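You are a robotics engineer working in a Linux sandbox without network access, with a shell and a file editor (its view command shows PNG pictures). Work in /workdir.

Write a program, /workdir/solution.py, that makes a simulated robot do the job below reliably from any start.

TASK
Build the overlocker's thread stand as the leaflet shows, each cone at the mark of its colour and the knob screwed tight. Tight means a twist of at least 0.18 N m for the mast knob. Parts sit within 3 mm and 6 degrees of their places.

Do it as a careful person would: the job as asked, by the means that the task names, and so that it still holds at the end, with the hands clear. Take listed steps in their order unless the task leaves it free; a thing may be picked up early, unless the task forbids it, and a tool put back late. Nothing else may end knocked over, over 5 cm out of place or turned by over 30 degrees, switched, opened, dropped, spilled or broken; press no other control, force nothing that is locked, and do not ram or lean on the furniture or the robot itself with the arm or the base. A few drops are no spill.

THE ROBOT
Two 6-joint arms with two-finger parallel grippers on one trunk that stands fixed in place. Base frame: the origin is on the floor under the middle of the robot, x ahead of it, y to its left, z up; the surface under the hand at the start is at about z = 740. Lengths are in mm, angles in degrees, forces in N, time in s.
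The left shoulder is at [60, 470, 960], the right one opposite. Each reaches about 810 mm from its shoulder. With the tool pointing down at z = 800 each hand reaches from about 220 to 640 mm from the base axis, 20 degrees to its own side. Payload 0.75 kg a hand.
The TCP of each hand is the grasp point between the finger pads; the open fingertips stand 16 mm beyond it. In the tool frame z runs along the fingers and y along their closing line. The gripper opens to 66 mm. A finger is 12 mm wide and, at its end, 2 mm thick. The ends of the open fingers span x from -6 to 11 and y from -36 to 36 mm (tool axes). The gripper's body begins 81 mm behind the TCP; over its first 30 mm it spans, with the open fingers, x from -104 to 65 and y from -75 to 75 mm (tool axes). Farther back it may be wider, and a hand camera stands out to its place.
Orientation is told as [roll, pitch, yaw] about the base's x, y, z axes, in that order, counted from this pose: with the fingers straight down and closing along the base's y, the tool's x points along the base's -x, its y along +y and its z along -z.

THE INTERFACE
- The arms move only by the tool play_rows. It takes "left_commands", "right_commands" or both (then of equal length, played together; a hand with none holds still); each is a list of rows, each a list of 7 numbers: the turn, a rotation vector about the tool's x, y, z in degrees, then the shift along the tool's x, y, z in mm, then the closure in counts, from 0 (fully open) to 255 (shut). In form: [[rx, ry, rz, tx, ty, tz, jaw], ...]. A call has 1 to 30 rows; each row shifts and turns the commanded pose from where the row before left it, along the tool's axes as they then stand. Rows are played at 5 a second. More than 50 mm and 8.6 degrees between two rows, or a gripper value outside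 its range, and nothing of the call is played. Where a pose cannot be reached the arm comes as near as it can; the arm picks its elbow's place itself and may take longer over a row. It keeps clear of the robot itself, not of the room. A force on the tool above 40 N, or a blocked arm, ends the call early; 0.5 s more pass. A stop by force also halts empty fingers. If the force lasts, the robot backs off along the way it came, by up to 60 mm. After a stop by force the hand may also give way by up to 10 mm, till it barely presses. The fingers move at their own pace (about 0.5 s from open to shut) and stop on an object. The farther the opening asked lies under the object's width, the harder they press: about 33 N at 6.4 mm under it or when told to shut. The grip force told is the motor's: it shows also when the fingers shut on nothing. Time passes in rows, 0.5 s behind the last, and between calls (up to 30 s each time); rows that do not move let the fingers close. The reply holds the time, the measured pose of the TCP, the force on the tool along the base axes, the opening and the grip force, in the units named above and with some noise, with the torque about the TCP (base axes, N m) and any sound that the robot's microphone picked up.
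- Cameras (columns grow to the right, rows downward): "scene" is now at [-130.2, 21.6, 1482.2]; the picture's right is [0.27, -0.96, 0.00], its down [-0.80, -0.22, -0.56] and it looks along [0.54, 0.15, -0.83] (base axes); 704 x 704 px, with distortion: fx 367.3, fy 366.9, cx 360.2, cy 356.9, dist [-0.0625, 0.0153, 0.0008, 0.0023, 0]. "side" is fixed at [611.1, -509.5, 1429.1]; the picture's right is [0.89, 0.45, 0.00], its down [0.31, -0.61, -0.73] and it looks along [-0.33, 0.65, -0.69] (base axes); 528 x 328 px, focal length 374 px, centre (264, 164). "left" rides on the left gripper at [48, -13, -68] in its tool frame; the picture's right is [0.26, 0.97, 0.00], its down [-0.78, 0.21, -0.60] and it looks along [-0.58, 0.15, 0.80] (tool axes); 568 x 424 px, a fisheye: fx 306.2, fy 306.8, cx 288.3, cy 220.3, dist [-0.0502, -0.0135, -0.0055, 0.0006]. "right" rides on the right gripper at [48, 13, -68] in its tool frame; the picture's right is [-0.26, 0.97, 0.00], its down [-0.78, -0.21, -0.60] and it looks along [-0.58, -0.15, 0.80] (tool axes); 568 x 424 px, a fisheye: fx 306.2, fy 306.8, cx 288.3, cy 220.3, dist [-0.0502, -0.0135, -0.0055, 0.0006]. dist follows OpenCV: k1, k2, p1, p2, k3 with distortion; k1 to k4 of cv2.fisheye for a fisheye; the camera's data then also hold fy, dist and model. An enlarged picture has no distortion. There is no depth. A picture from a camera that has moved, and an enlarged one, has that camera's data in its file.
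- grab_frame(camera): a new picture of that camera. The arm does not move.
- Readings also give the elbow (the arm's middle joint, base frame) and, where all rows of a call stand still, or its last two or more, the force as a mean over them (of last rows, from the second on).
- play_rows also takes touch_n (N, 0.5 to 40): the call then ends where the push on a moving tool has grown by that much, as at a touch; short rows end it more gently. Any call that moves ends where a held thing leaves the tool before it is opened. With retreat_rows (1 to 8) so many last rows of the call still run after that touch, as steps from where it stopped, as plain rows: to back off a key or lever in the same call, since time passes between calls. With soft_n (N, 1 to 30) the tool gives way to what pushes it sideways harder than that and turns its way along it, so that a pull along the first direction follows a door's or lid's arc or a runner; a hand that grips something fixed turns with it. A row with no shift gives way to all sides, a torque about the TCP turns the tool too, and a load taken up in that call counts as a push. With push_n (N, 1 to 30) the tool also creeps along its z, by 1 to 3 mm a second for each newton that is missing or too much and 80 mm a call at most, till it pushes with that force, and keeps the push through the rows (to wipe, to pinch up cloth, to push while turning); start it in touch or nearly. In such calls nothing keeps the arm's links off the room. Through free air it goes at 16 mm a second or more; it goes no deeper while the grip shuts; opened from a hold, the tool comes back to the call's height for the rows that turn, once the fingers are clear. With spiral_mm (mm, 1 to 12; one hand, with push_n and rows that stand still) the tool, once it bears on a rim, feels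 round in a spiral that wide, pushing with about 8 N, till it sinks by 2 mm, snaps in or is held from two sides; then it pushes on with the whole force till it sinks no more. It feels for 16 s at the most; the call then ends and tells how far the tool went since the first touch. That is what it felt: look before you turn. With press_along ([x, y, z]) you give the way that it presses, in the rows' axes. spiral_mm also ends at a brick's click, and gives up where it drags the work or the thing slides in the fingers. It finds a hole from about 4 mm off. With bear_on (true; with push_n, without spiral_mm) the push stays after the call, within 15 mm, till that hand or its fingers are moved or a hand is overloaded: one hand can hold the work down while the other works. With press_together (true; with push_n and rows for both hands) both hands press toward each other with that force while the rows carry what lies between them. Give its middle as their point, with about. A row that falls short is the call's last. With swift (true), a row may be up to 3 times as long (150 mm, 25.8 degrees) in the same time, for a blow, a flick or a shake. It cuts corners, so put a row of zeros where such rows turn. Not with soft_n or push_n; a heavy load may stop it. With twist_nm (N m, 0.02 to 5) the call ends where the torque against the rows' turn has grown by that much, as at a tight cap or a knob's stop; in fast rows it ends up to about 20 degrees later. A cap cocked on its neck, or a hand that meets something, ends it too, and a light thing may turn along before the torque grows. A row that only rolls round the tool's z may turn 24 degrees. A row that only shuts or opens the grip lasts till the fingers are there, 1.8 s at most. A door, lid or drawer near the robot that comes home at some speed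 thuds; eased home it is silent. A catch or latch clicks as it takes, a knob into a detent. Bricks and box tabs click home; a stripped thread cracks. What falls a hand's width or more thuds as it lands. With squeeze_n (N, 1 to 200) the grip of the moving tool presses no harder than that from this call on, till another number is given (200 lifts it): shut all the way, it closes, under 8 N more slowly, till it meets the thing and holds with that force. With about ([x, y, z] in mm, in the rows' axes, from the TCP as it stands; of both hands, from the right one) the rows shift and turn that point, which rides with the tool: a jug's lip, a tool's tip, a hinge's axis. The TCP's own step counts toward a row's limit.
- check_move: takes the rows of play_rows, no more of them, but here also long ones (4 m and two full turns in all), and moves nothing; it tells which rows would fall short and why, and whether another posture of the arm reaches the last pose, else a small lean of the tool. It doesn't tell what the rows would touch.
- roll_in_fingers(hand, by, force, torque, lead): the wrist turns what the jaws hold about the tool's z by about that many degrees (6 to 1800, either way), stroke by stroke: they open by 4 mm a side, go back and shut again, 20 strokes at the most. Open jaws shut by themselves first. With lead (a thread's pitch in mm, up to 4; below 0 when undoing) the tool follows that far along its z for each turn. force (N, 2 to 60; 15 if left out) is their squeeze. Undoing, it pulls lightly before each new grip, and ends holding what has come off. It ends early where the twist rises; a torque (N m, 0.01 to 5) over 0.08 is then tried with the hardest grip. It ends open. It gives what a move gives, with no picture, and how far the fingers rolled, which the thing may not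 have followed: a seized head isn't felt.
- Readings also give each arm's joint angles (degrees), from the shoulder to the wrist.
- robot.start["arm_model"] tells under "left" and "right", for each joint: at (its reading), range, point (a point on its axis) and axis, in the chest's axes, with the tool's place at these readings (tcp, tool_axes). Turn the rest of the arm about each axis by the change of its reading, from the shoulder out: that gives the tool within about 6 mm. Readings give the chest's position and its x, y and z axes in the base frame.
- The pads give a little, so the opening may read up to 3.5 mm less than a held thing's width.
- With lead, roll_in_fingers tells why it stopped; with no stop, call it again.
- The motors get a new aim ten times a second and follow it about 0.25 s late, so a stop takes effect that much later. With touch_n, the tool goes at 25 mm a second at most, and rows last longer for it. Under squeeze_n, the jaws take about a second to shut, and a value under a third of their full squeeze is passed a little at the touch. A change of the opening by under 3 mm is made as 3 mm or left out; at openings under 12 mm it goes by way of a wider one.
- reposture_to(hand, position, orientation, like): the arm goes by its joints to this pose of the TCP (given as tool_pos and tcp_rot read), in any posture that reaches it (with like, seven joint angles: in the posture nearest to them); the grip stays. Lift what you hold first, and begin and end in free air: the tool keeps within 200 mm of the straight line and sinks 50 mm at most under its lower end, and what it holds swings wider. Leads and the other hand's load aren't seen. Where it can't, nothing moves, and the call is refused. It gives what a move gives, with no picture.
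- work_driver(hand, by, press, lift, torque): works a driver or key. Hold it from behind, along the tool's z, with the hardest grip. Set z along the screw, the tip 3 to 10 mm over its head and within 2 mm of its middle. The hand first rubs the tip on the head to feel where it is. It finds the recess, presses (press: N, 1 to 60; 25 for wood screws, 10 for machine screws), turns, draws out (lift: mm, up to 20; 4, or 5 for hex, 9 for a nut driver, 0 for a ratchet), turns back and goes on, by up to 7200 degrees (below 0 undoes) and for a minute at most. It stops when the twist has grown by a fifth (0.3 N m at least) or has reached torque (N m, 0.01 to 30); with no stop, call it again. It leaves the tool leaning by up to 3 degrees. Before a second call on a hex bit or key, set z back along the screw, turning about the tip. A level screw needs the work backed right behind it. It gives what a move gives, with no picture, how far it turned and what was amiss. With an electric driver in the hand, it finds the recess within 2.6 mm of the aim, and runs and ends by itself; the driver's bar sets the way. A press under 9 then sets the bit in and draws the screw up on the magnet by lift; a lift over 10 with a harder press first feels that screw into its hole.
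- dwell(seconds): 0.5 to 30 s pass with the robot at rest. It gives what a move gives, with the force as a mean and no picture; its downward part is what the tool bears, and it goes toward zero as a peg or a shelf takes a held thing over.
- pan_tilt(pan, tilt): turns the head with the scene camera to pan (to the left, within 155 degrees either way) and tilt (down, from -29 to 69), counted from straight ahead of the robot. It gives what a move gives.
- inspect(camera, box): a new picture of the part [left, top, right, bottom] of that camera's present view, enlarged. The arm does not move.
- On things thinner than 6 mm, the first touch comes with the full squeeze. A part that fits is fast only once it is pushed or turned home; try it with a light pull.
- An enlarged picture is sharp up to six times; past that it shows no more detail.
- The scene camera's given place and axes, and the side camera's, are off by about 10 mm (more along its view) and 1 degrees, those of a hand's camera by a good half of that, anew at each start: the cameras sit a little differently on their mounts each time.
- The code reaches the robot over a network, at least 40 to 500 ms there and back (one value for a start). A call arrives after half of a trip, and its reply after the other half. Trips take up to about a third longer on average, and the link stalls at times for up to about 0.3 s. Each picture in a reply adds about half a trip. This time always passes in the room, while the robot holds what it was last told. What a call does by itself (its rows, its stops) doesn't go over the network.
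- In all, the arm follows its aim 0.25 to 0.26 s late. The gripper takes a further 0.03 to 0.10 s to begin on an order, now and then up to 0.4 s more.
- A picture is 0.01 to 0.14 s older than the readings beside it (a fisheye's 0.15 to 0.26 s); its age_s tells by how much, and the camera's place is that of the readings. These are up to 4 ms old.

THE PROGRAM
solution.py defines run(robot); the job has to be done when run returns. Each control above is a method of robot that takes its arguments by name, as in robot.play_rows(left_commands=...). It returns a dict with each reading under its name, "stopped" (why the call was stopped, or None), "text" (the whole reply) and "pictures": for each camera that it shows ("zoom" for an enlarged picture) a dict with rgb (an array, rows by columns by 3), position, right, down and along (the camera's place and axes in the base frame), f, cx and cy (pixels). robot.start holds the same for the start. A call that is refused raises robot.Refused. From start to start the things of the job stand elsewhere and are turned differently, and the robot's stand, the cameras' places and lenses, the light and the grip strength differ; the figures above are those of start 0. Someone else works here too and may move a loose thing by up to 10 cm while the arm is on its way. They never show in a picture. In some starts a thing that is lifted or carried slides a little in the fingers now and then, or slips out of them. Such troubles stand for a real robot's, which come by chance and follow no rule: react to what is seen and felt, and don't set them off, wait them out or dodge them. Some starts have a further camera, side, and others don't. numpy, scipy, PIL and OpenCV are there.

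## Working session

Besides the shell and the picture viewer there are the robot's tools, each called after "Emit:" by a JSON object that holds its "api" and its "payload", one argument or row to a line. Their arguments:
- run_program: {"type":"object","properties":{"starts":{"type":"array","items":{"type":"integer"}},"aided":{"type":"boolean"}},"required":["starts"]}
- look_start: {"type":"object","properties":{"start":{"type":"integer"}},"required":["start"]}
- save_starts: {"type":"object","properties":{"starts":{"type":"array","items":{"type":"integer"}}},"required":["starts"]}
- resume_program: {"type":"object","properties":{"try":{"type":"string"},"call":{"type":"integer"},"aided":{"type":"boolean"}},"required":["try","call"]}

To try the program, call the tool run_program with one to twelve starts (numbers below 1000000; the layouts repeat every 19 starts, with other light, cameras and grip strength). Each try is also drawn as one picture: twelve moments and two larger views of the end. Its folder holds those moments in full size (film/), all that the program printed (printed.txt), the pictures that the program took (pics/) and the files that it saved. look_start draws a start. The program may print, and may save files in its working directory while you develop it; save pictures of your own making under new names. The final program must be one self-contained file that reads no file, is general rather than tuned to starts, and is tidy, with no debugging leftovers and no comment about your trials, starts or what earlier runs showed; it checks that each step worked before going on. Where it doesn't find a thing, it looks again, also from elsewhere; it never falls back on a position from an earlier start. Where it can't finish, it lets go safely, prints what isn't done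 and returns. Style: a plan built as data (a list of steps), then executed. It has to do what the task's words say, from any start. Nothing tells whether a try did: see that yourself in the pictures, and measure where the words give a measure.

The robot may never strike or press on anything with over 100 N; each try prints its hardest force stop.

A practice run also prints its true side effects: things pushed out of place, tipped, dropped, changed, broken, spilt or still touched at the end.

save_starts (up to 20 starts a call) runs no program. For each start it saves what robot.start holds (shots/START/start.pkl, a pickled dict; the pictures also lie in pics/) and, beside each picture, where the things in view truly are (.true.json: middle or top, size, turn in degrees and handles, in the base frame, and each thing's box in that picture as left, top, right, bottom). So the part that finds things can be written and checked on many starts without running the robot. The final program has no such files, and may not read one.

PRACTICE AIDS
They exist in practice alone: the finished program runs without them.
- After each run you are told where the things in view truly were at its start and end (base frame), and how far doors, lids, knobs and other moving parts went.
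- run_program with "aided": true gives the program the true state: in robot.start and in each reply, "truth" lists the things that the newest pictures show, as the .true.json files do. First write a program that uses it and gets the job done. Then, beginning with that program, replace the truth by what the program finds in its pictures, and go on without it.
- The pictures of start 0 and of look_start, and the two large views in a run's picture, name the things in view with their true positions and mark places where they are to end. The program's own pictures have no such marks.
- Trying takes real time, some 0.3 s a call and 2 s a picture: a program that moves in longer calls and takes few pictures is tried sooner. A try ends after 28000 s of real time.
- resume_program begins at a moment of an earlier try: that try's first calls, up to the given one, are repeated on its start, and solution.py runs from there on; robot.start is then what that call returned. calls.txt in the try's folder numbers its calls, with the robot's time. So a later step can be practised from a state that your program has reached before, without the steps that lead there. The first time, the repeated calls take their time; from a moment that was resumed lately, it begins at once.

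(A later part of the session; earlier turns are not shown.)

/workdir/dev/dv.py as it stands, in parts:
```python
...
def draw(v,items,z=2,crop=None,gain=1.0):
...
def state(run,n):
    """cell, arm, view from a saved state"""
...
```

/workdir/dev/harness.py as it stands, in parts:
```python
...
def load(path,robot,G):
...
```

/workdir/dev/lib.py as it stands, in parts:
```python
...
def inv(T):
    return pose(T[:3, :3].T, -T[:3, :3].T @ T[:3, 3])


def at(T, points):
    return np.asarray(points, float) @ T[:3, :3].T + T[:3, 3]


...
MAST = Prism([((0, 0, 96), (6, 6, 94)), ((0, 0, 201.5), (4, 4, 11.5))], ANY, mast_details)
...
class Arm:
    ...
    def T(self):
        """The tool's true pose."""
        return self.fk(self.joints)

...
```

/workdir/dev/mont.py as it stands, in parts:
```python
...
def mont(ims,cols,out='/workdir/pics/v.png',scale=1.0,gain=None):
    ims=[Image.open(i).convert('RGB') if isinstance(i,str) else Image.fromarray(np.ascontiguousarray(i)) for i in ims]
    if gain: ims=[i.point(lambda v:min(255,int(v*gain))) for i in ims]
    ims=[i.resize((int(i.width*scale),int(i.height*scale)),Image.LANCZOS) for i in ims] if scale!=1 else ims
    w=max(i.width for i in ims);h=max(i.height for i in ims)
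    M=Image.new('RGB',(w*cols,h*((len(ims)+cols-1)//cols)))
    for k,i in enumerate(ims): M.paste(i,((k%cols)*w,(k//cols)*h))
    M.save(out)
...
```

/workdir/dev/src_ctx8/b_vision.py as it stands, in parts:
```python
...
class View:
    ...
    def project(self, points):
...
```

```bash
cd /workdir/dev; python3 rep.py 028; python3 t47.py 028; for s in 176 177 179 180 181 184; do echo == $s; grep "measure .* mast\|PLAN mast" ../runs/028_start$s/notes.txt | cut -c1-190; done
```

```text
== 028_start176 104 36 67 41 38 31 32 38 36 32 35 32 42 59 155 ['847 cpu 62.78']
   s8 t459 picked False yellow cone | s14 t697 picked False knob
== 028_start177 140 123 44 42 35 38 34 33 35 34 81 37 134 34 197 ['1115 cpu 98.06']
   s1 t260 foam pad: the foam pad has turned in the hand | s1 t282x2 picked False foam pad | s12 t763 STOP the held thing left the tool | s14 t953 knob:LOST | s14 t953 picked False knob
== 028_start179 110 54 43 66 32 32 34 29 29 34 75 37 93 30 154 ['917 cpu 67.87']
   s10 t531 picked False red cone | s12 t667 mast: the mast has turned in the hand | s14 t767 picked False knob | s14 t891 STOP the held thing left the tool
== 028_start180 317 40 69 40 40 38 51 43 37 80 37 50 47 38 160 ['1152 cpu 144.13']
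   s0 t109 bar:LOST | s0 t210 mast:LOST | s14 t992 picked False knob | s14 t1129 STOP the force on the tool passed
== 028_start181 145 57 48 36 39 71 39 43 37 36 76 43 64 31 146 ['984 cpu 73.52']
   s1 t221 picked False foam pad
== 028_start184 138 91 106 42 30 33 29 47 89 67 33 30 224 66 150 ['1236 cpu 93.58']
   s1 t211 foam pad: the fingers did not get to the foam pad | s2 t338 foam pad: the foam pad has turned in the hand | s7 t535 centring insert: the fingers did not get to the centring insert | s8 t594 yellow cone: the yellow cone does not show in the hand | s8 t601 STOP the force on the tool passed | s8 t615 STOP the held thing left the tool | s12 t831x3 mast: the mast has turned in the hand | s14 t1090 picked False knob
side left n 21 first-try 0.62 mean tries 1.6 failed 2 z of success 62.5
side right n 5 first-try 0.6 mean tries 1.4 failed 0 z of success 63.6
w 42 n 4 first-try 0.25 mean tries 2.5 failed 1 z of success 62.6
w 44 n 19 first-try 0.68 mean tries 1.4 failed 1 z of success 62.8
w 46 n 3 first-try 0.67 mean tries 1.3 failed 0 z of success 62.4
tilt ('left', 0) n 1 first-try 1.0 mean tries 1.0 failed 0 z of success 63.2
tilt ('left', 10) n 3 first-try 0.33 mean tries 2.7 failed 0 z of success 63.3
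tilt ('left', 20) n 9 first-try 0.89 mean tries 1.0 failed 1 z of success 62.0
tilt ('left', 30) n 4 first-try 0.5 mean tries 1.5 failed 0 z of success 63.2
tilt ('left', 40) n 4 first-try 0.25 mean tries 2.5 failed 1 z of success 62.1
tilt ('right', 10) n 1 first-try 1.0 mean tries 1.0 failed 0 z of success 63.7
tilt ('right', 20) n 1 first-try 1.0 mean tries 1.0 failed 0 z of success 63.1
tilt ('right', 30) n 2 first-try 0.5 mean tries 1.5 failed 0 z of success 64.6
tilt ('right', 40) n 1 first-try 0.0 mean tries 2.0 failed 0 z of success 62.2
left success at [ 0.1  0.2 62.5] [0.3 0.4 1. ]
right success at [-0.   0.2 63.6] [0.4 0.8 1. ]
== 176
586 PLAN mast 0 left from [-104.   -3.    1.] tilt 60 [-12.   0. 151.] 30 None
600 measure 78 mast w 11.10 moved [ 0.3  0.4  0.  -0.1 -0.4 -0.9] scores ['0.80/79', '0.79/78', '0.96/27'] stand 0.96/27 [ 0.3 -0.2 -0.5] at [-105.1  106.1    2.2]
616 measure 79 mast w 11.10 moved [-0.2  1.3 -0.5  2.4  1.4  2.4] scores ['0.88/80', '0.87/79', '0.95/37'] stand 0.95/37 [-0.1 -0.4  1.4] at [ 0.1 -1.8 41. ]
621 measure 80 mast w 11.10 moved [-0.1  0.4 -0.1  0.6  0.4  0.8] scores ['0.86/80', '0.91/78', '0.97/36'] stand 0.97/36 [0.  0.1 1.9] at [ 2.9 -1.8 23.9]
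== 177
744 PLAN mast 0 left from [-105.   -2.    2.] tilt 60 [-12.   0. 151.] 30 None
760 measure 90 mast w 11.30 moved [ 0.3  0.3  0.4  0.7 -0.6 -1.8] scores ['0.88/74', '0.86/71', '1.00/25'] stand 1.00/25 [ 0.9  0.1 -0.7] at [-104.8  104.7    3.3]
789 PLAN mast 0 left from [-103.   -3.    2.] tilt 90 [-13.   0.  96.] 30 [ -0.9  -0.3   0.   71.6 310.   -7.9]
815 measure 95 mast w 11.30 moved [ 0.   0.  -0.1  0.1  0.9 -0.4] scores ['1.00/23', '1.00/23', '1.00/8'] stand 1.00/8 [ 0.5 -0.   0.5] at [ 70.6 311.2  27.5]
823 PLAN mast 0 left from [-33. 274.  -8.] tilt 90 [-12.   0. 144.] 30 None
833 measure 97 mast w 11.30 moved [ 0.1 -0.   0.5  0.1 -0.7 -1. ] scores ['0.93/56', '0.91/57', '1.00/2'] stand 1.00/2 [ 0.6 -0.2  0.8] at [ 68.9 309.2  -6.1]
848 measure 98 mast w 11.30 moved [-0.2  0.4 -0.2 -0.1  0.6  1.1] scores ['0.98/56', '0.98/56', '0.88/8'] stand 0.88/8 [-1.   1.3  0.1] at [ 2.1 -1.1 43.6]
853 measure 99 mast w 11.30 moved [ 0.  -1.2  0.3  0.  -0.7 -3.1] scores ['0.98/56', '0.98/56', '1.00/3'] stand 1.00/3 [-0.8  0.4 -0.4] at [-3.5  2.  21.7]
== 179
634 PLAN mast 0 left from [-104.   -2.    1.] tilt 60 [-12.   0. 151.] 30 None
648 measure 83 mast w 11.20 moved [-0.  -0.   0.  -0.4  1.  -1. ] scores ['0.72/74', '0.80/74', '0.90/31'] stand 0.90/31 [ 0.4  0.1 -0.6] at [-107.8  107.5    1.9]
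664 measure 84 mast w 11.20 moved [ 0.2  3.3 -0.5  5.7  1.6  6.5] scores ['0.86/76', '0.85/73', '0.97/38'] stand 0.97/38 [ 0.2 -0.5  2.1] at [ 5.2 -2.  40.8]
667 measure 85 mast w 11.20 moved [ 0.1  0.3 -0.3  0.6  0.6  0.5] scores ['0.82/76', '0.80/76', '0.95/40'] stand 0.95/40 [-0.5  0.3  1.6] at [-2.1 -0.2 40. ]
683 measure 86 mast w 11.20 moved [-0.2  0.5 -0.2  0.2  0.6  1.5] scores ['0.77/75', '0.76/75', '0.95/55'] stand 0.95/55 [-0.4 -0.6 -0.2] at [-106.7  107.4   33. ]
691 PLAN mast 0 left from [-106.    0.   -1.] tilt 60 [-12.   0. 151.] 30 None
700 measure 88 mast w 11.20 moved [ 0.6  1.5 -0.   5.4 -0.3 -4.8] scores ['0.55/73', '0.70/71', '0.66/73'] stand 0.89/35 [-0.   0.5  0.3] at [-100.6  105.     1. ]
716 measure 89 mast w 11.20 moved [-0.1 -0.2  0.2 -2.2 -0.3  0.8] scores ['0.85/72', '0.84/73', '0.92/38'] stand 0.92/38 [-0.5  0.6  1.4] at [-2.1  0.6 38.4]
720 measure 90 mast w 11.20 moved [-0.1  0.3 -0.1  0.2  0.4  0.8] scores ['0.82/73', '0.83/72', '0.90/40'] stand 0.90/40 [-0.4  0.5  0.5] at [ 0.3  0.2 23.5]
== 180
904 PLAN mast 0 left from [-105.   -3.    2.] tilt 70 [-12.   0. 149.] 30 None
916 measure 111 mast w 11.10 moved [ 0.1  0.2 -0.  -0.1  0.2 -0.2] scores ['0.97/66', '0.98/66', '1.00/28'] stand 1.00/28 [ 0.1 -0.1  0. ] at [-104.8  104.8    2.5]
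932 measure 112 mast w 11.10 moved [ 0.   0.  -0.1 -0.   0.2 -0. ] scores ['0.94/66', '0.94/67', '1.00/31'] stand 1.00/31 [-1.2  0.3  0.2] at [-6.8  1.  36. ]
940 measure 113 mast w 11.10 moved [-0.2  0.  -0.   0.2  0.2  0.1] scores ['0.94/65', '0.97/68', '1.00/30'] stand 1.00/30 [-0.5  0.5  0.4] at [ 0.9  0.2 23.2]
== 181
738 PLAN mast 0 left from [-106.   -2.    1.] tilt 70 [-12.   0. 149.] 30 None
753 measure 87 mast w 11.20 moved [ 0.1  0.5 -0.5 -1.1  1.3 -1. ] scores ['0.93/70', '0.94/70', '1.00/27'] stand 1.00/27 [ 0.5  0.5 -0.7] at [-105.1  105.     2.9]
770 measure 88 mast w 11.00 moved [ 0.1  1.4 -0.1  1.8 -0.   3. ] scores ['0.94/69', '0.96/69', '0.97/34'] stand 0.97/34 [ 0.1  0.9 -0.7] at [ 8.7 -2.3 51.4]
778 measure 89 mast w 11.00 moved [ 0.2 -1.1  0.5 -1.3 -1.3 -2.4] scores ['0.90/69', '0.94/68', '1.00/22'] stand 1.00/22 [-0.2 -0.  -0.4] at [ 0.5  0.9 28. ]
780 measure 90 mast w 11.00 moved [ 0.   0.7 -0.4  1.   0.8  1.6] scores ['0.84/69', '0.88/68', '0.92/25'] stand 0.92/25 [-0.1 -0.   0.2] at [ 2.2  4.3 42.5]
788 measure 91 mast w 11.00 moved [ 0.1 -0.5  0.2 -0.7 -0.6 -1. ] scores ['0.96/69', '0.96/69', '1.00/20'] stand 1.00/20 [-0.3 -0.3 -0.2] at [ 1.2  0.3 22.7]
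== 184
790 PLAN mast 0 left from [-105.   -3.    1.] tilt 60 [-12.   0. 151.] 30 None
805 measure 104 mast w 11.30 moved [ 0.6 -0.2 -0.  -0.8  0.6 -1.6] scores ['0.80/80', '0.80/80', '0.91/33'] stand 0.91/33 [-0.5  0.   0.2] at [-105.5  107.5    1.8]
822 measure 105 mast w 11.30 moved [-0.   1.5 -0.7  3.1  1.8  2.5] scores ['0.78/82', '0.80/83', '1.00/38'] stand 1.00/38 [ 0.2 -0.5  1.7] at [ 2.4 -2.7 44.7]
829 measure 106 mast w 11.30 moved [-0.6  1.5 -0.9  2.4  2.7  3.1] scores ['0.96/84', '0.85/84', '0.97/39'] stand 0.97/39 [-0.6  0.9  0.9] at [ 4.8 -2.5 21.8]
831 measure 107 mast w 11.30 moved [-0.3  1.4 -0.5  3.   1.6  2.3] scores ['0.82/85', '0.81/84', '0.97/39'] stand 0.97/39 [0.  1.1 1.6] at [ 8.6 -2.3 41.4]
847 measure 108 mast w 11.30 moved [-0.   0.7  0.1  1.8 -0.2  0.9] scores ['0.82/84', '0.85/85', '0.97/66'] stand 0.97/66 [-0.7 -0.2 -0. ] at [-103.2  106.4   33.2]
855 PLAN mast 0 left from [-104.   -1.   -0.] tilt 60 [-12.   0. 151.] 30 None
862 measure 110 mast w 11.30 moved [ 0.4 -0.4 -0.2 -1.7  1.2 -2. ] scores ['0.78/78', '0.76/78', '0.93/30'] stand 0.93/30 [ 0.1  0.2 -0.4] at [-99.4 111.4   1.7]
879 measure 111 mast w 11.30 moved [ 0.1  1.4 -0.5  3.   1.2  2.5] scores ['0.83/82', '0.82/82', '1.00/39'] stand 1.00/39 [-0.3  1.1  1.2] at [ 2.9 -1.1 42.9]
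886 measure 112 mast w 11.30 moved [ 0.4  0.9 -0.3  3.3 -0.3 -1.6] scores ['0.73/83', '0.84/80', '0.98/41'] stand 0.98/41 [-0.3  1.   1. ] at [ 4.8 -0.5 29.5]
888 measure 113 mast w 11.30 moved [-0.1  0.3 -0.2  0.9  0.5  0.4] scores ['0.82/83', '0.85/81', '0.95/40'] stand 0.95/40 [-0.7  0.5  1.5] at [ 5.8 -1.1 41.9]
903 measure 114 mast w 11.30 moved [-0.1 -0.1  0.2 -0.2 -0.3 -0.1] scores ['0.84/82', '0.83/82', '0.98/55'] stand 0.98/55 [-0.   0.1 -0.2] at [-99.4 112.   33.8]
911 PLAN mast 0 left from [-102.    2.   -1.] tilt 60 [-12.   0. 151.] 30 None
921 measure 116 mast w 11.30 moved [ 1.8 -2.2  0.6 -4.5 -2.9 -8. ] scores ['0.46/78', '0.80/76', '1.00/30'] stand 1.00/30 [-0.1  0.4  0. ] at [-89.6 113.9   8.7]
937 measure 117 mast w 11.30 moved [-0.2  1.6 -0.4  3.3  1.2  2.9] scores ['0.84/76', '0.79/78', '1.00/43'] stand 1.00/43 [-0.6  1.   1. ] at [ 2.1 -2.7 42.7]
942 measure 118 mast w 11.30 moved [-0.1  0.6 -0.4  1.3  1.1  1.1] scores ['0.82/78', '0.85/80', '1.00/39'] stand 1.00/39 [-0.3  0.9  1.2] at [ 5.1 -0.5 26.8]
944 measure 119 mast w 11.30 moved [-0.5  2.4 -1.1  5.4  3.3  3.2] scores ['0.77/78', '0.88/80', '1.00/37'] stand 1.00/37 [0.2 0.9 1.7] at [11.6 -3.2 46.5]
959 measure 120 mast w 11.30 moved [-0.2  0.1  0.3  0.3 -0.4  0.2] scores ['0.79/80', '0.78/80', '0.98/54'] stand 0.98/54 [0.3 0.3 0. ] at [-90.6 115.4  34.1]
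966 PLAN mast 0 left from [-100.    7.    1.] tilt 50 [-11.   0. 153.] 30 None
976 measure 122 mast w 11.30 moved [ 0.2  0.3  0.1  0.6  0.3 -2.5] scores ['0.82/77', '0.83/76', '0.96/27'] stand 0.96/27 [ 0.2  0.6 -0.4] at [-89.9 114.6   1.8]
987 measure 123 mast w 11.30 moved [-0.2  0.5 -0.3  1.5  1.   0.4] scores ['0.72/78', '0.71/77', '0.96/72'] stand 0.96/72 [-0.1  0.3 -0.2] at [-0.2  1.6 44.8]
994 measure 124 mast w 11.30 moved [ 0.6 -0.6  0.4 -0.4 -1.6 -1.5] scores ['0.88/78', '0.86/76', '0.96/69'] stand 0.96/69 [ 0.2  0.3 -0.9] at [-0.4  2.2 31.2]
996 measure 125 mast w 11.30 moved [-0.1 -0.3 -0.2 -0.7  0.6 -0.4] scores ['0.79/77', '0.79/77', '0.97/71'] stand 0.97/71 [-0.3  0.2 -0.1] at [-0.1  0.7 40.5]
1000 measure 126 mast w 11.30 moved [ 0.4 -1.3  0.3 -2.  -1.3 -2.7] scores ['0.86/78', '0.82/76', '0.96/71'] stand 0.96/71 [ 0.5  0.2 -0.4] at [ 0.2  2.3 30.6]
1002 measure 127 mast w 11.30 moved [-0.2 -0.3 -0.3 -0.7  0.7 -0.5] scores ['0.75/77', '0.74/76', '0.99/72'] stand 0.99/72 [ 0.3  0.6 -0.9] at [ 0.6  3.4 36.9]
1006 measure 128 mast w 11.30 moved [-0.3 -0.4 -0.3 -0.8  0.9 -0.9] scores ['0.77/78', '0.77/78', '0.97/70'] stand 0.97/70 [ 0.2  0.1 -1. ] at [ 0.9  1.7 21.9]
```

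```bash
cd /workdir/dev; cat w.py mont.py; python3 w.py 028_start184 790 850 mast 170; cat t46.py
```

```text
"""notes and truth between two times: python3 w.py 018_start126 180 240 [truth name filter]"""
import sys,re
run,a,b=sys.argv[1],float(sys.argv[2]),float(sys.argv[3]); f=sys.argv[4] if len(sys.argv)>4 else ''; W=int(sys.argv[5]) if len(sys.argv)>5 else 170
out=[];t=0
for l in open(f'/workdir/runs/{run}/notes.txt'):
    if l[0].isdigit() and a<=int(l.split()[0])<=b and '!!' not in l:
        l=re.sub(r' +',' ',l.rstrip()).replace('[ ','[').replace('the commanded pose is now the measured one','').replace('centring ','').replace('foam ','')
        l=re.sub(r"scores \[(.*?)\]",lambda m:'sc '+' '.join(m[1].replace("'",'').split(', ')[-2:]),l)
        if not re.fullmatch(r'\d+ observe \d+ \w+',l): out.append((int(l.split()[0]),l[:W]))
for l in open(f'/workdir/runs/{run}/truth.txt'):
    t=t if 'None' in l.split()[1] else float(l.split()[1][2:])
    m=[x for x in re.findall(r'\w+\.\w+\[.*?\]/\d+',l) if f in x]
    if a<=t<=b and m: out.append((round(t)-0.1,'      T '+' '.join(m).replace(', ',',')))
last=''
for t,l in sorted(out,key=lambda x:x[0]): print(l,end='' if 0 else '\n')
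import sys
from PIL import Image
import numpy as np
def mont(ims,cols,out='/workdir/pics/v.png',scale=1.0,gain=None):
    ims=[Image.open(i).convert('RGB') if isinstance(i,str) else Image.fromarray(np.ascontiguousarray(i)) for i in ims]
    if gain: ims=[i.point(lambda v:min(255,int(v*gain))) for i in ims]
    ims=[i.resize((int(i.width*scale),int(i.height*scale)),Image.LANCZOS) for i in ims] if scale!=1 else ims
    w=max(i.width for i in ims);h=max(i.height for i in ims)
    M=Image.new('RGB',(w*cols,h*((len(ims)+cols-1)//cols)))
    for k,i in enumerate(ims): M.paste(i,((k%cols)*w,(k//cols)*h))
    M.save(out)
if __name__=='__main__':
    mont(sys.argv[3:],int(sys.argv[1]),scale=float(sys.argv[2]))
790 sight 102 blue cone 0.95/141 [-0.1 0.2 0. 0.1 0.4 -0.5]
790 confirm True blue cone
790 STEP 12 call 546
790 PLAN mast 0 left from [-105. -3. 1.] tilt 60 [-12. 0. 151.] 30 None
798 observe 103 left target [0.2 0.7 -0.1 0.4 -0. -2.4]
801 slide 20 by 60 err [1.5 0.8 -0.6] q [-4 0 0 1 -3 -3] F [1 -2 4]
802 slide 30 by 3 err [0.4 -1. 0.1] q [1 0 -1 -1 -1 0] F [2 -2 5]
803 slide 5 by 11 err [-0.1 -0.2 0.7] q [0 -1 -1 1 2 0] F [2 -2 5]
      T squ.mast[352,303,765]/90
805 picked True mast w 11.30 grip 29.00
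805 measure 104 mast w 11.30 moved [0.6 -0.2 -0. -0.8 0.6 -1.6] sc 0.80/80 0.91/33 stand 0.91/33 [-0.5 0. 0.2] at [-105.5 107.5 1.8]
      T squ.mast[353,302,799]/90
807 slide 12 by 35 err [0.4 -1.1 -1.3] q [1 3 -3 0 0 0] F [1 -2 -9]
      T squ.mast[459,252,1069]/60
      T squ.mast[454,306,916]/1
      T squ.mast[454,305,916]/1
      T squ.mast[455,305,916]/1
822 measure 105 mast w 11.30 moved [-0. 1.5 -0.7 3.1 1.8 2.5] sc 0.80/83 1.00/38 stand 1.00/38 [0.2 -0.5 1.7] at [2.4 -2.7 44.7]
      T squ.mast[455,306,907]/1
823 slide 6 by 8 err [-0.5 -0.4 -1.2] q [0 1 2 -5 -2 7] F [-7 8 0]
      T squ.mast[456,305,905]/1
824 slide 6 by 2 err [0.2 -1. -0.5] q [0 1 -1 2 -2 0] F [0 2 4]
      T squ.mast[455,306,905]/1
825 slide 30 by 1 err [-0.5 -0.5 0.1] q [1 -1 0 4 0 -7] F [2 1 5]
      T squ.mast[456,309,904]/1
826 slide 30 by 1 err [0.2 1.6 -0.5] q [-1 1 0 3 3 -3] F [-1 -1 4]
      T squ.mast[456,304,906]/0
827 slide 30 by 2 err [-0.1 -2. 1.1] q [3 0 0 -5 2 10] F [2 -2 -6]
      T squ.mast[456,306,893]/1
829 slide 3 by 12 err [-0.3 0.5 -0.9] q [0 0 0 5 -1 -2] F [0 0 5]
829 measure 106 mast w 11.30 moved [-0.6 1.5 -0.9 2.4 2.7 3.1] sc 0.85/84 0.97/39 stand 0.97/39 [-0.6 0.9 0.9] at [4.8 -2.5 21.8]
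      T squ.mast[457,308,911]/1
830 slide 8 by 20 err [0.1 0.4 -1.9] q [-2 1 0 4 -4 -7] F [0 -3 -10]
831 measure 107 mast w 11.30 moved [-0.3 1.4 -0.5 3. 1.6 2.3] sc 0.81/84 0.97/39 stand 0.97/39 [0. 1.1 1.6] at [8.6 -2.3 41.4]
831 PRINT mast: the mast has turned in the hand
      T squ.mast[458,308,912]/1
833 slide 12 by 2 err [0.3 -0.6 -1.7] q [1 3 -2 6 0 -4] F [2 0 -10]
      T squ.mast[452,280,973]/78
      T squ.mast[355,305,800]/93
      T squ.mast[355,306,800]/93
847 measure 108 mast w 11.30 moved [-0. 0.7 0.1 1.8 -0.2 0.9] sc 0.85/85 0.97/66 stand 0.97/66 [-0.7 -0.2 -0. ] at [-103.2 106.4 33.2]
      T squ.mast[354,305,774]/93
849 slide 12 by 27 err [0.6 -0.5 0.8] q [-1 -1 -1 3 0 -6] F [-6 7 5]
850 slide 4 by 10 err [0.9 -0.3 3.4] q [2 -4 0 -4 4 4] F [-8 9 14]
from dv import *
import re
cases=[]
for d in sorted(glob.glob('/workdir/runs/018*')+glob.glob('/workdir/runs/022*')+glob.glob('/workdir/runs/02[67]*')):
    run=d.split('/')[-1]; seq=[]
    for l in open(d+'/notes.txt'):
        if 'picked True' in l: seq=[]
        m=re.match(r'(\d+) measure (\d+) mast w (\S+) moved \[(.*?)\]',l)
        if m: seq.append((int(m[2]),np.array(m[4].split(),float)))
        if 'confirm True mast' in l: cases.append((run,[(state(run,n),mv) for n,mv in seq]))
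def go(spread,reach):
    out=[]
    for run,seq in cases:
        (c,a,v),mv=seq[0]; H=a.load.held; held=pose(rot(-mv[:3])@H[:3,:3],H[:3,3]-mv[3:]); B=held; sc=[]
        for k,((c,a,v),_) in enumerate(seq):
            c.mask(a,v,a.load); piv=a.T@shift(FINGERTIPS)@pose(rot(heading(held[2::-2,2])*Y))
            if k==0:
                S=[fit([v],MAST.outline,turned(a.T@held,rot(t*a.T[:3,1]),piv[:3,3]),spread,reach,piv,0.7) for t in (0,3,6,9)]
                s=max(zip(S,(0,3,6,9)),key=lambda x:x[0].score-0.02*x[1])[0]; first=gap(inv(piv)@a.T@B@shift(146*Z),inv(piv)@s.T@shift(146*Z))
            else: s=fit([v],MAST.outline,a.T@held,(0.7,3,0.7,0.25,0.7,2),12,piv,0.7)
            held=inv(a.T)@s.T; sc.append(s.score)
        out.append((*(inv(c.scene.stand)@s.T)[:2,3],sc[0],*first))
    return np.array(out)
bad=[r for r,_ in cases].index('027_start179'); ok=np.arange(len(cases))!=bad
for spread in [(0.7,0.7,0.7,1.5,0.7,1.5),(0.7,3,0.7,1,0.7,2),(0.7,3,0.7,.5,0.7,2),(0.7,3,0.7,.25,0.7,2),(0.4,3,0.4,1,0.5,2),(0.4,1.5,0.4,1,0.5,2)]:
    o=go(spread,14); print(spread,'foot mean',o[ok,:2].mean(0),'sd',o[ok,:2].std(0),'score',o[ok,2].mean().round(2),'first mean',o[ok,3:].mean(0),'sd',o[ok,3:].std(0),'\n   179:',o[bad])
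```

```bash
cd /workdir/dev; R=../runs/028_start184/ov; python3 mont.py 2 1.3 $R/104_held.jpg $R/105_held.jpg $R/106_held.jpg $R/107_held.jpg; cat dv.py; sed -n 50,94p ../src/c_shapes.py; sed -n 105,200p ../src/b_vision.py
```

```text
from lib import *
import pickle,types,json,glob
from mont import mont
from PIL import Image
np.set_printoptions(linewidth=200,suppress=True,precision=2)
def loadpic(p):
    d=json.load(open(p+'.json')); d['rgb']=np.array(Image.open(p+'.png').convert('RGB')); return d
def draw(v,items,z=2,crop=None,gain=1.0):
    im=cv2.resize(np.clip(v.rgb*gain,0,255).astype(np.uint8),None,fx=z,fy=z,interpolation=cv2.INTER_CUBIC); U=[]
    for shape,T in items:
        P=at(T,shape(at(inv(T),v.eye))[:,:3]); ok=v.shows(P)
        for u,o in zip(v.project(P),ok):
            u=((u+.5)*z-.5).round().astype(int)
            if np.abs(u).max()<3000: cv2.circle(im,tuple(map(int,u)),1,(255,0,255) if o else (0,255,255),-1); U.append(u)
    if crop and U:
        U=np.array(U); lo=np.clip(U.min(0)-crop,0,None); hi=U.max(0)+crop; im=im[lo[1]:hi[1],lo[0]:hi[0]]
    return im
def truth(st):
    T={}
    for f in glob.glob(f'/workdir/shots/{st%19}/pics/*.true.json'):
        for t in json.load(open(f))['things']: T[(t['name'],tuple(t['centre']))]=t
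    return list(T.values())
def true_stand(st):
    b=[t for t in truth(st) if 'bar' in t['name']][0]['centre']; return np.array([b[0]+177,b[1],761.])

def kinds():
    return {k.name:k for k in [*CONES.values(),KNOBS,PADS,INSERTS,BARS,MASTS]}
def state(run,n):
    """cell, arm, view from a saved state"""
    d=f'/workdir/runs/{run}/ov/'; S=pickle.load(open(d+f'{n:03d}.pkl','rb'))
    c=Cell(types.SimpleNamespace(start=pickle.load(open(d+'start.pkl','rb'))))
    c.scene=Scene(S['stand'],S.get('colours',list(HUES))); a=c.arms[S['side']=='right']
    a.q,a.width,a.offsets,a.mount=S['q'],S['width'],S['offsets'],S['mount']; c.whites[a]=S['white']
    for name,T,sure,placed,holder,held in S['parts']:
        p=Part(kinds()[name],T,sure,placed,a if holder else None,held); c.scene.parts.append(p)
        if holder: a.load=p
    v=View(S['raw'],a.correction); c.picture=lambda *x,**k:v
    return c,a,v

def ck(run,k):
    """cell and fitter from a checkpoint"""
    import harness, lib
    G=vars(lib); robot=types.SimpleNamespace()
    c,_=harness.load(f'/workdir/runs/{run}/ck{k:02d}.pkl',robot,G)
    return c,Fitter(c),plan_for(c.scene.colours)

class Prism:
    """A thing made of boxes (centre, half sizes), with the outline of its details."""

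    def __init__(self, boxes, paint=ANY, details=None):
        self.boxes, self.paint, self.details = np.array(boxes, float), paint, details
        corners = np.vstack([centre + half * grid(*[(-1, 1)] * 3) for centre, half in self.boxes])
        self.middle, self.half = (corners.max(0) + corners.min(0)) / 2, np.ptp(corners, axis=0) / 2
        self.height = corners[:, 2].max()

    @cached_property
    def skin(self):
        return np.vstack([centre + grid(*[np.linspace(-h, h, int(h / 4) + 2) for h in half])
                          for centre, half in self.boxes])

    @property
    def hull(self):
        return self.skin

    def distance(self, points):
        return np.min([box_distance(np.abs(points - centre) - half) for centre, half in self.boxes], axis=0)

    def outline(self, eye):
        return np.vstack([box_outline(eye, *self.boxes[0], self.paint), self.details(eye)])


def box_outline(eye, centre, half, paint=ANY):
    """A box's silhouette, and its creases too where no contrast is expected."""
    pieces = [np.zeros((0, 9))]
    faces = [sign * axis for axis in np.eye(3) for sign in (1, -1)]
    facing = [unit(eye - centre - half * face) @ face for face in faces]
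    for (a, seen), (b, other) in product(zip(faces, facing), repeat=2):
        if a @ b == 0 and seen > 0 and (other < 0 or 0.15 < other < seen and not paint.any()):
            middle, reach = centre + half * (a + b), half * np.cross(a, b)
            pieces.append(line(middle - reach, middle + reach, int(size(reach) / 5) + 4, paint, 1.5 / (size(reach) + 5)))
    return np.vstack(pieces)


# The stand's frame lies in the middle of its base's top, with the colour marks towards -x.
STAND_HEIGHT = 763.0
SPINDLES = (123.0, 48.0, -48.0, -123.0)
SPINDLE_TOP, SOCKET_TOP, BOARD_TOP, TABLE_TOP = 70.0, 30.0, -14.0, -23.0
MARKS = grid((-37,), SPINDLES, (0.8,))
BOARD_CENTRE, BOARD_HALF = np.array([-65.0, 0.0, BOARD_TOP]), np.array([160.0, 390.0])
HUES = {"yellow": 48, "green": 122, "red": 0, "blue": 222}
        response = strength((profile[:, 2:] - profile[:, :-2]) / (2 * step), contrast[:, None])
        before, here, after = response[:, :-2], response[:, 1:-1], response[:, 2:]
        offsets = offsets[2:-2]
        merit = np.sqrt(np.maximum(here, 0)) * np.exp(-0.5 * (offsets / reach) ** 2)
        merit *= (here >= before) & (here >= after)
        best = np.arange(len(pixels)), merit.argmax(1)
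        bend = np.minimum(before[best] - 2 * here[best] + after[best], -1e-6)
        exact = offsets[best[1]] + step * np.clip(0.5 * (before[best] - after[best]) / bend, -1, 1)
        return exact, np.clip((here[best] / self.grain - 2) / 6, 0, 1) * (merit[best] > 0)


def strength(slope, contrast):
    """How strongly a change of colour has the expected contrast, or any if none is expected."""
    return np.where(contrast.any(-1), (slope * contrast).sum(-1), np.linalg.norm(slope, axis=-1) / 1.7)


# An outline is an array with a row for each point: its place, its tangent, and the weights
# of red, green and blue by which the picture is brighter to its left than to its right.

def outline(points, tangents, contrast):
    return np.c_[points, np.broadcast_to(tangents, points.shape), np.broadcast_to(contrast, points.shape)]


def line(a, b, count, contrast=ANY, margin=0.1):
    a, b = np.array(a, float), np.array(b, float)
    shares = np.linspace(margin, 1 - margin, count)[:, None]
    return outline(a + (b - a) * shares, unit(b - a), contrast)


def ring(count, start=0, sweep=360):
    a = np.radians(start + sweep * (np.arange(count) + 0.5) / max(count, 1))
    return np.c_[np.cos(a), np.sin(a), np.zeros(count)]


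def arc(centre, radius, count, contrast=ANY, start=0, sweep=360):
    radial = ring(count, start, sweep)
    return outline(np.asarray(centre) + radius * radial, np.cross(Z, radial), contrast)


def rectangle(centre, half, counts, contrast=ANY, radius=0, corner_count=0):
    """A level rectangle with round corners; counts are the points along its x and y sides."""
    pieces = []
    for quarter, signs in enumerate([(1, 1), (-1, 1), (-1, -1), (1, -1)]):
        corner = centre + np.r_[np.multiply(signs, np.subtract(half, radius)), 0]
        side = quarter % 2
        start = corner + radius * level(90 * quarter + 90)
        end = start + 2 * (half[side] - radius) * level(90 * quarter + 180)
        pieces += [line(start, end, counts[side], contrast),
                   arc(corner, radius, corner_count, contrast, 90 * quarter, 90)]
    return np.vstack(pieces)


def flanks(eye, centre, lower, upper, count, contrast=ANY):
    """The two silhouette lines of an upright frustum between two (height, radius) pairs."""
    (z0, r0), (z1, r1) = lower, upper
    e = eye - centre
    cosine = (r0 + (r1 - r0) * (e[2] - z0) / (z1 - z0)) / max(size(e[:2]), 1e-6)
    if abs(cosine) >= 0.98:
        return np.zeros((0, 9))
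    pieces = []
    for sign in (1, -1):
        radial = level(heading(e) + sign * np.degrees(np.arccos(cosine)))
        ends = [centre + r0 * radial + z0 * Z, centre + r1 * radial + z1 * Z]
        pieces.append(line(*ends[::sign], count, contrast))
    return np.vstack(pieces)


@dataclass
class Fit:
    T: np.ndarray
    score: float = 0.0
    count: int = 0
    information: np.ndarray = None

    def good(self, score=0.55, count=20):
        return self.score >= score and self.count >= count


def fit(views, shape, T, spread, reach, pivot=None, noise=0.5):
    """Moves a thing from the pose T until its outline lies on the edges in the views.

    shape gives the outline for an eye in the thing's own frame. spread is how far the pose
    may be off (three turns, three shifts) in the axes of pivot, by default the thing's own.
    Edges are sought within reach pixels at first, and then ever nearer.
    """
    pivot = T if pivot is None else pivot
    local = inv(pivot) @ T
    prior = np.diag(1 / np.square(spread))
    x, information, score, count = np.zeros(6), np.zeros((6, 6)), 0.0, 0
    for reach in np.geomspace(reach, 4 * noise, 3 + int(2.5 * np.log(max(1, reach / 4 / noise)))):
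        now, matches = pivot @ nudge(x) @ local, []
        for view in views:
            rows = shape(at(inv(now), view.eye))
            rows = rows[view.shows(at(now, rows[:, :3]))]
            if len(rows):
                pixels, normals = view.normals(at(now, rows[:, :3]), rows[:, 3:6] @ now[:3, :3].T)
```

View /workdir/pics/v.png

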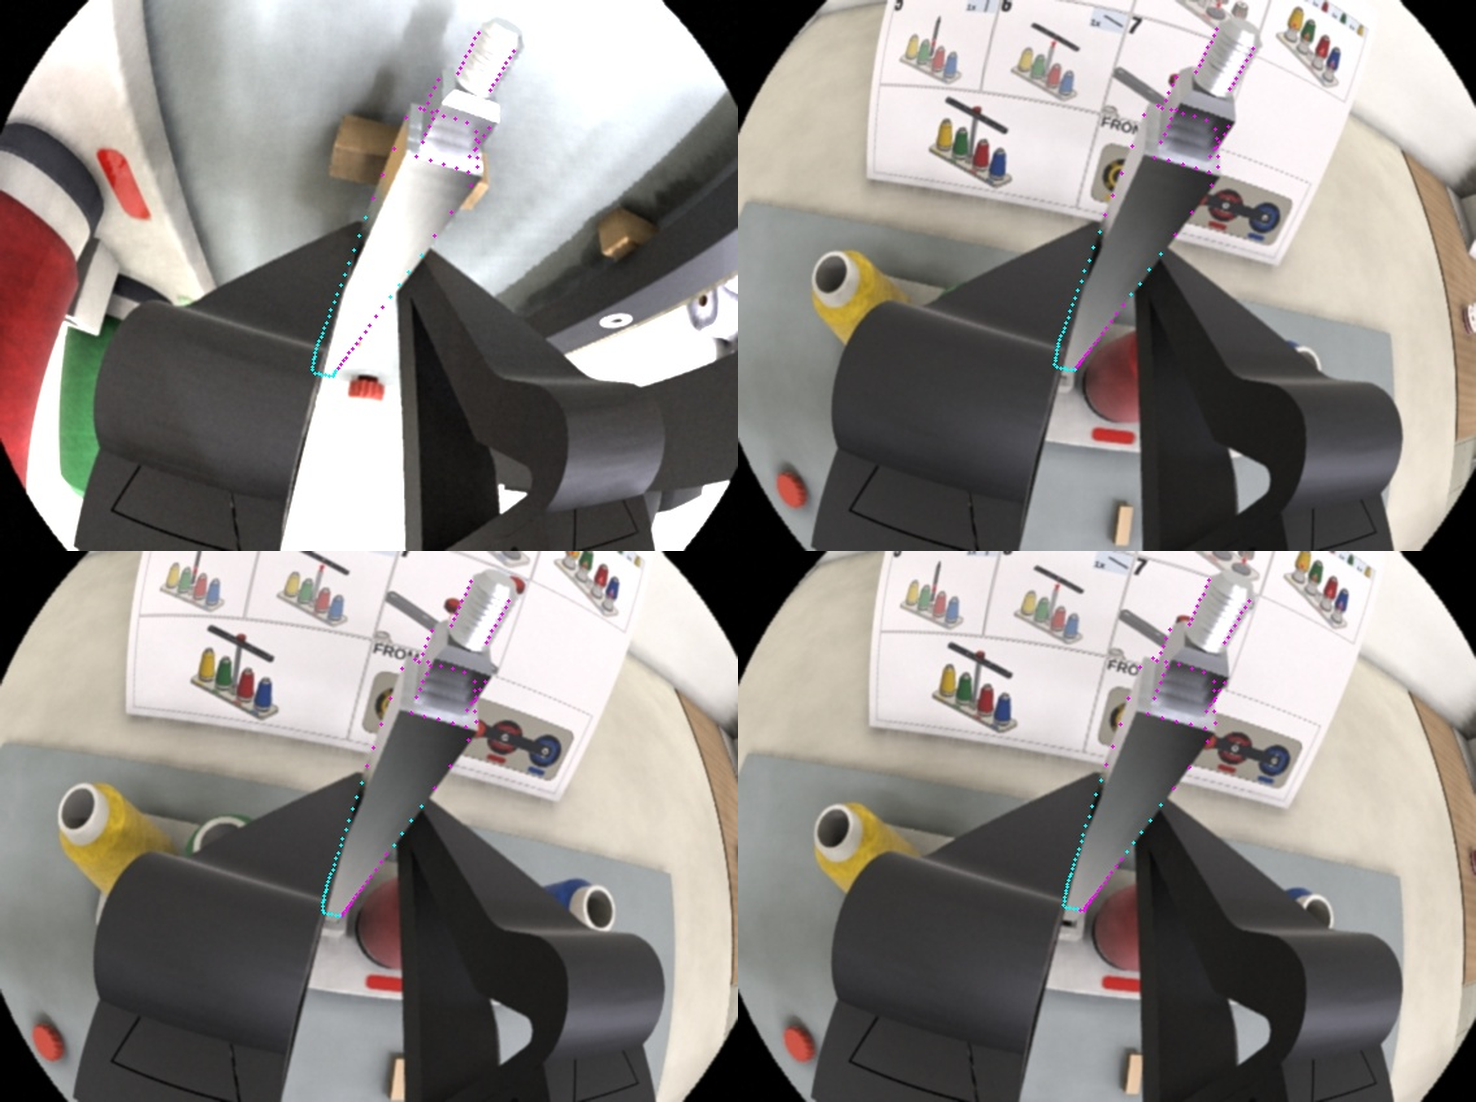

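```bash
cd /workdir/dev; cat > t50.py <<'EOF'
from dv import *
ims=[]
for run,n in [('028_start184',104),('028_start184',105),('028_start180',111),('028_start180',112),('028_start177',98),('028_start181',88)]:
    c,a,v=state(run,n); T=a.T@a.load.held; print(run,n,'eye in mast frame',at(inv(T),v.eye))
    u=v.project(at(T,198*Z)); z=4
    v.rgb=np.asarray(pickle.load(open(f'/workdir/runs/{run}/ov/{n:03d}.pkl','rb'))['raw']['rgb'],np.float32)
    im=draw(v,[(MAST.outline,T)],z=z); im=np.pad(im,((400,400),(400,400),(0,0))); x,y=(u*z).astype(int)+400
    ims.append(im[y-320:y+280,x-240:x+240])
mont(ims,3)
EOF
python3 t50.py; sed -n 200,236p ../src/b_vision.py; sed -n 60,104p ../src/b_vision.py
```

```text
028_start184 104 eye in mast frame [-48.    15.67 233.22]
028_start184 105 eye in mast frame [-45.79  15.2  233.27]
028_start180 111 eye in mast frame [-52.98  10.67 216.04]
028_start180 112 eye in mast frame [-52.91  10.64 216.02]
028_start177 98 eye in mast frame [-80.75  13.33 190.05]
028_start181 88 eye in mast frame [-58.64  12.07 220.74]
                pixels, normals = view.normals(at(now, rows[:, :3]), rows[:, 3:6] @ now[:3, :3].T)
                offsets, weight = view.edges(pixels, normals, rows[:, 6:], reach)
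                matches.append((view, rows[:, :3], pixels + normals * offsets[:, None], normals, weight))
        if not matches:
            return Fit(T)
        weight = np.concatenate([match[4] for match in matches])

        def misses(x):
            moved = pivot @ nudge(x) @ local
            return np.concatenate([((view.project(at(moved, points)) - pixels) * normals).sum(1)
                                   for view, points, pixels, normals, _ in matches])

        miss, J = jacobian(misses, x)
        for _ in range(4):
            trust = weight / (1 + (4 * miss / reach) ** 2) / (reach / 2) ** 2
            information = J.T @ (J * trust[:, None])
            step = -np.linalg.solve(information + prior, J.T @ (trust * miss) + prior @ x)
            x, miss = x + step, miss + J @ step
        score, count = float(np.mean((np.abs(miss) < 2.5 * noise) & (weight > 0.1))), len(miss)
    return Fit(pivot @ nudge(x) @ local, score, count, information)


def best_shift(view, shape, T, shifts, blur=1.5):
    """Of the pose T moved by each of the shifts, the one whose outline meets most edges."""
    rows = shape(at(inv(T), view.eye))
    if not len(rows):
        return Fit(T)
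    points = at(T, rows[:, :3])
    normals = blur * view.normals(points, rows[:, 3:6] @ T[:3, :3].T)[1]
    points = points + shifts[:, None]
    pixels, shown = view.project(points), view.shows(points)
    slope = view.sample(pixels + normals, view.soft(blur)) - view.sample(pixels - normals, view.soft(blur))
    merit = np.where(shown, np.tanh(strength(slope, rows[:, 6:]) / 16), 0.15).mean(1)
    best = merit.argmax()
    return Fit(shift(shifts[best]) @ T, float(merit[best]), int(shown[best].sum()))



    def soft(self, blur):
        if blur not in self.softened:
            self.softened[blur] = cv2.GaussianBlur(self.rgb, (0, 0), blur)
        return self.softened[blur]

    def silhouette(self, points, margin=0):
        mask = np.zeros(self.depth.shape, np.uint8)
        points = points[at(inv(self.T), points)[:, 2] > 5]
        if len(points):
            hull = cv2.convexHull(self.project(points).round().astype(np.int32))
            cv2.polylines(cv2.fillConvexPoly(mask, hull, 1), [hull], True, 1, 2 * margin + 1)
        return mask > 0

    def uncover(self):
        self.depth = np.full((self.height, self.width), np.inf, np.float32)
        if self.fisheye:
            v, u = np.ogrid[:self.height, :self.width]
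            self.depth[np.hypot(u - self.centre[0], v - self.centre[1]) > 0.96 * self.f[0]] = 0

    def cover(self, points, distance=None, margin=3):
        """Notes that the hull of these points hides what lies behind it."""
        mask = self.silhouette(points, margin)
        distance = size(points.mean(0) - self.eye) if distance is None else distance
        self.depth[mask] = np.minimum(self.depth[mask], distance)

    def shows(self, points, margin=3):
        pixels = self.project(points)
        inner = np.clip(pixels, margin, [self.width - 1 - margin, self.height - 1 - margin])
        depth = self.depth[inner[..., 1].astype(int), inner[..., 0].astype(int)]
        return (pixels == inner).all(-1) & (np.linalg.norm(points - self.eye, axis=-1) < depth)

    def normals(self, points, tangents):
        """Where outline points lie in the picture, and the direction to their left there."""
        pixels = self.project(points)
        along = unit(self.project(points + 0.2 * tangents) - pixels)
        return pixels, np.stack([along[..., 1], -along[..., 0]], -1)

    def edges(self, pixels, normals, contrast, reach):
        """The offset of the best edge within reach along each normal, and how far to trust it."""
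        step = max(0.5, reach / 20)
        offsets = np.arange(-reach - 2 * step, reach + 2.1 * step, step)
        across = pixels[:, None] + normals[:, None] * offsets[None, :, None]
        along = normals[:, None, ::-1] * [1.2, -1.2]
        profile = sum(self.sample(across + k * along) for k in (-1, 0, 1)) / 3
```

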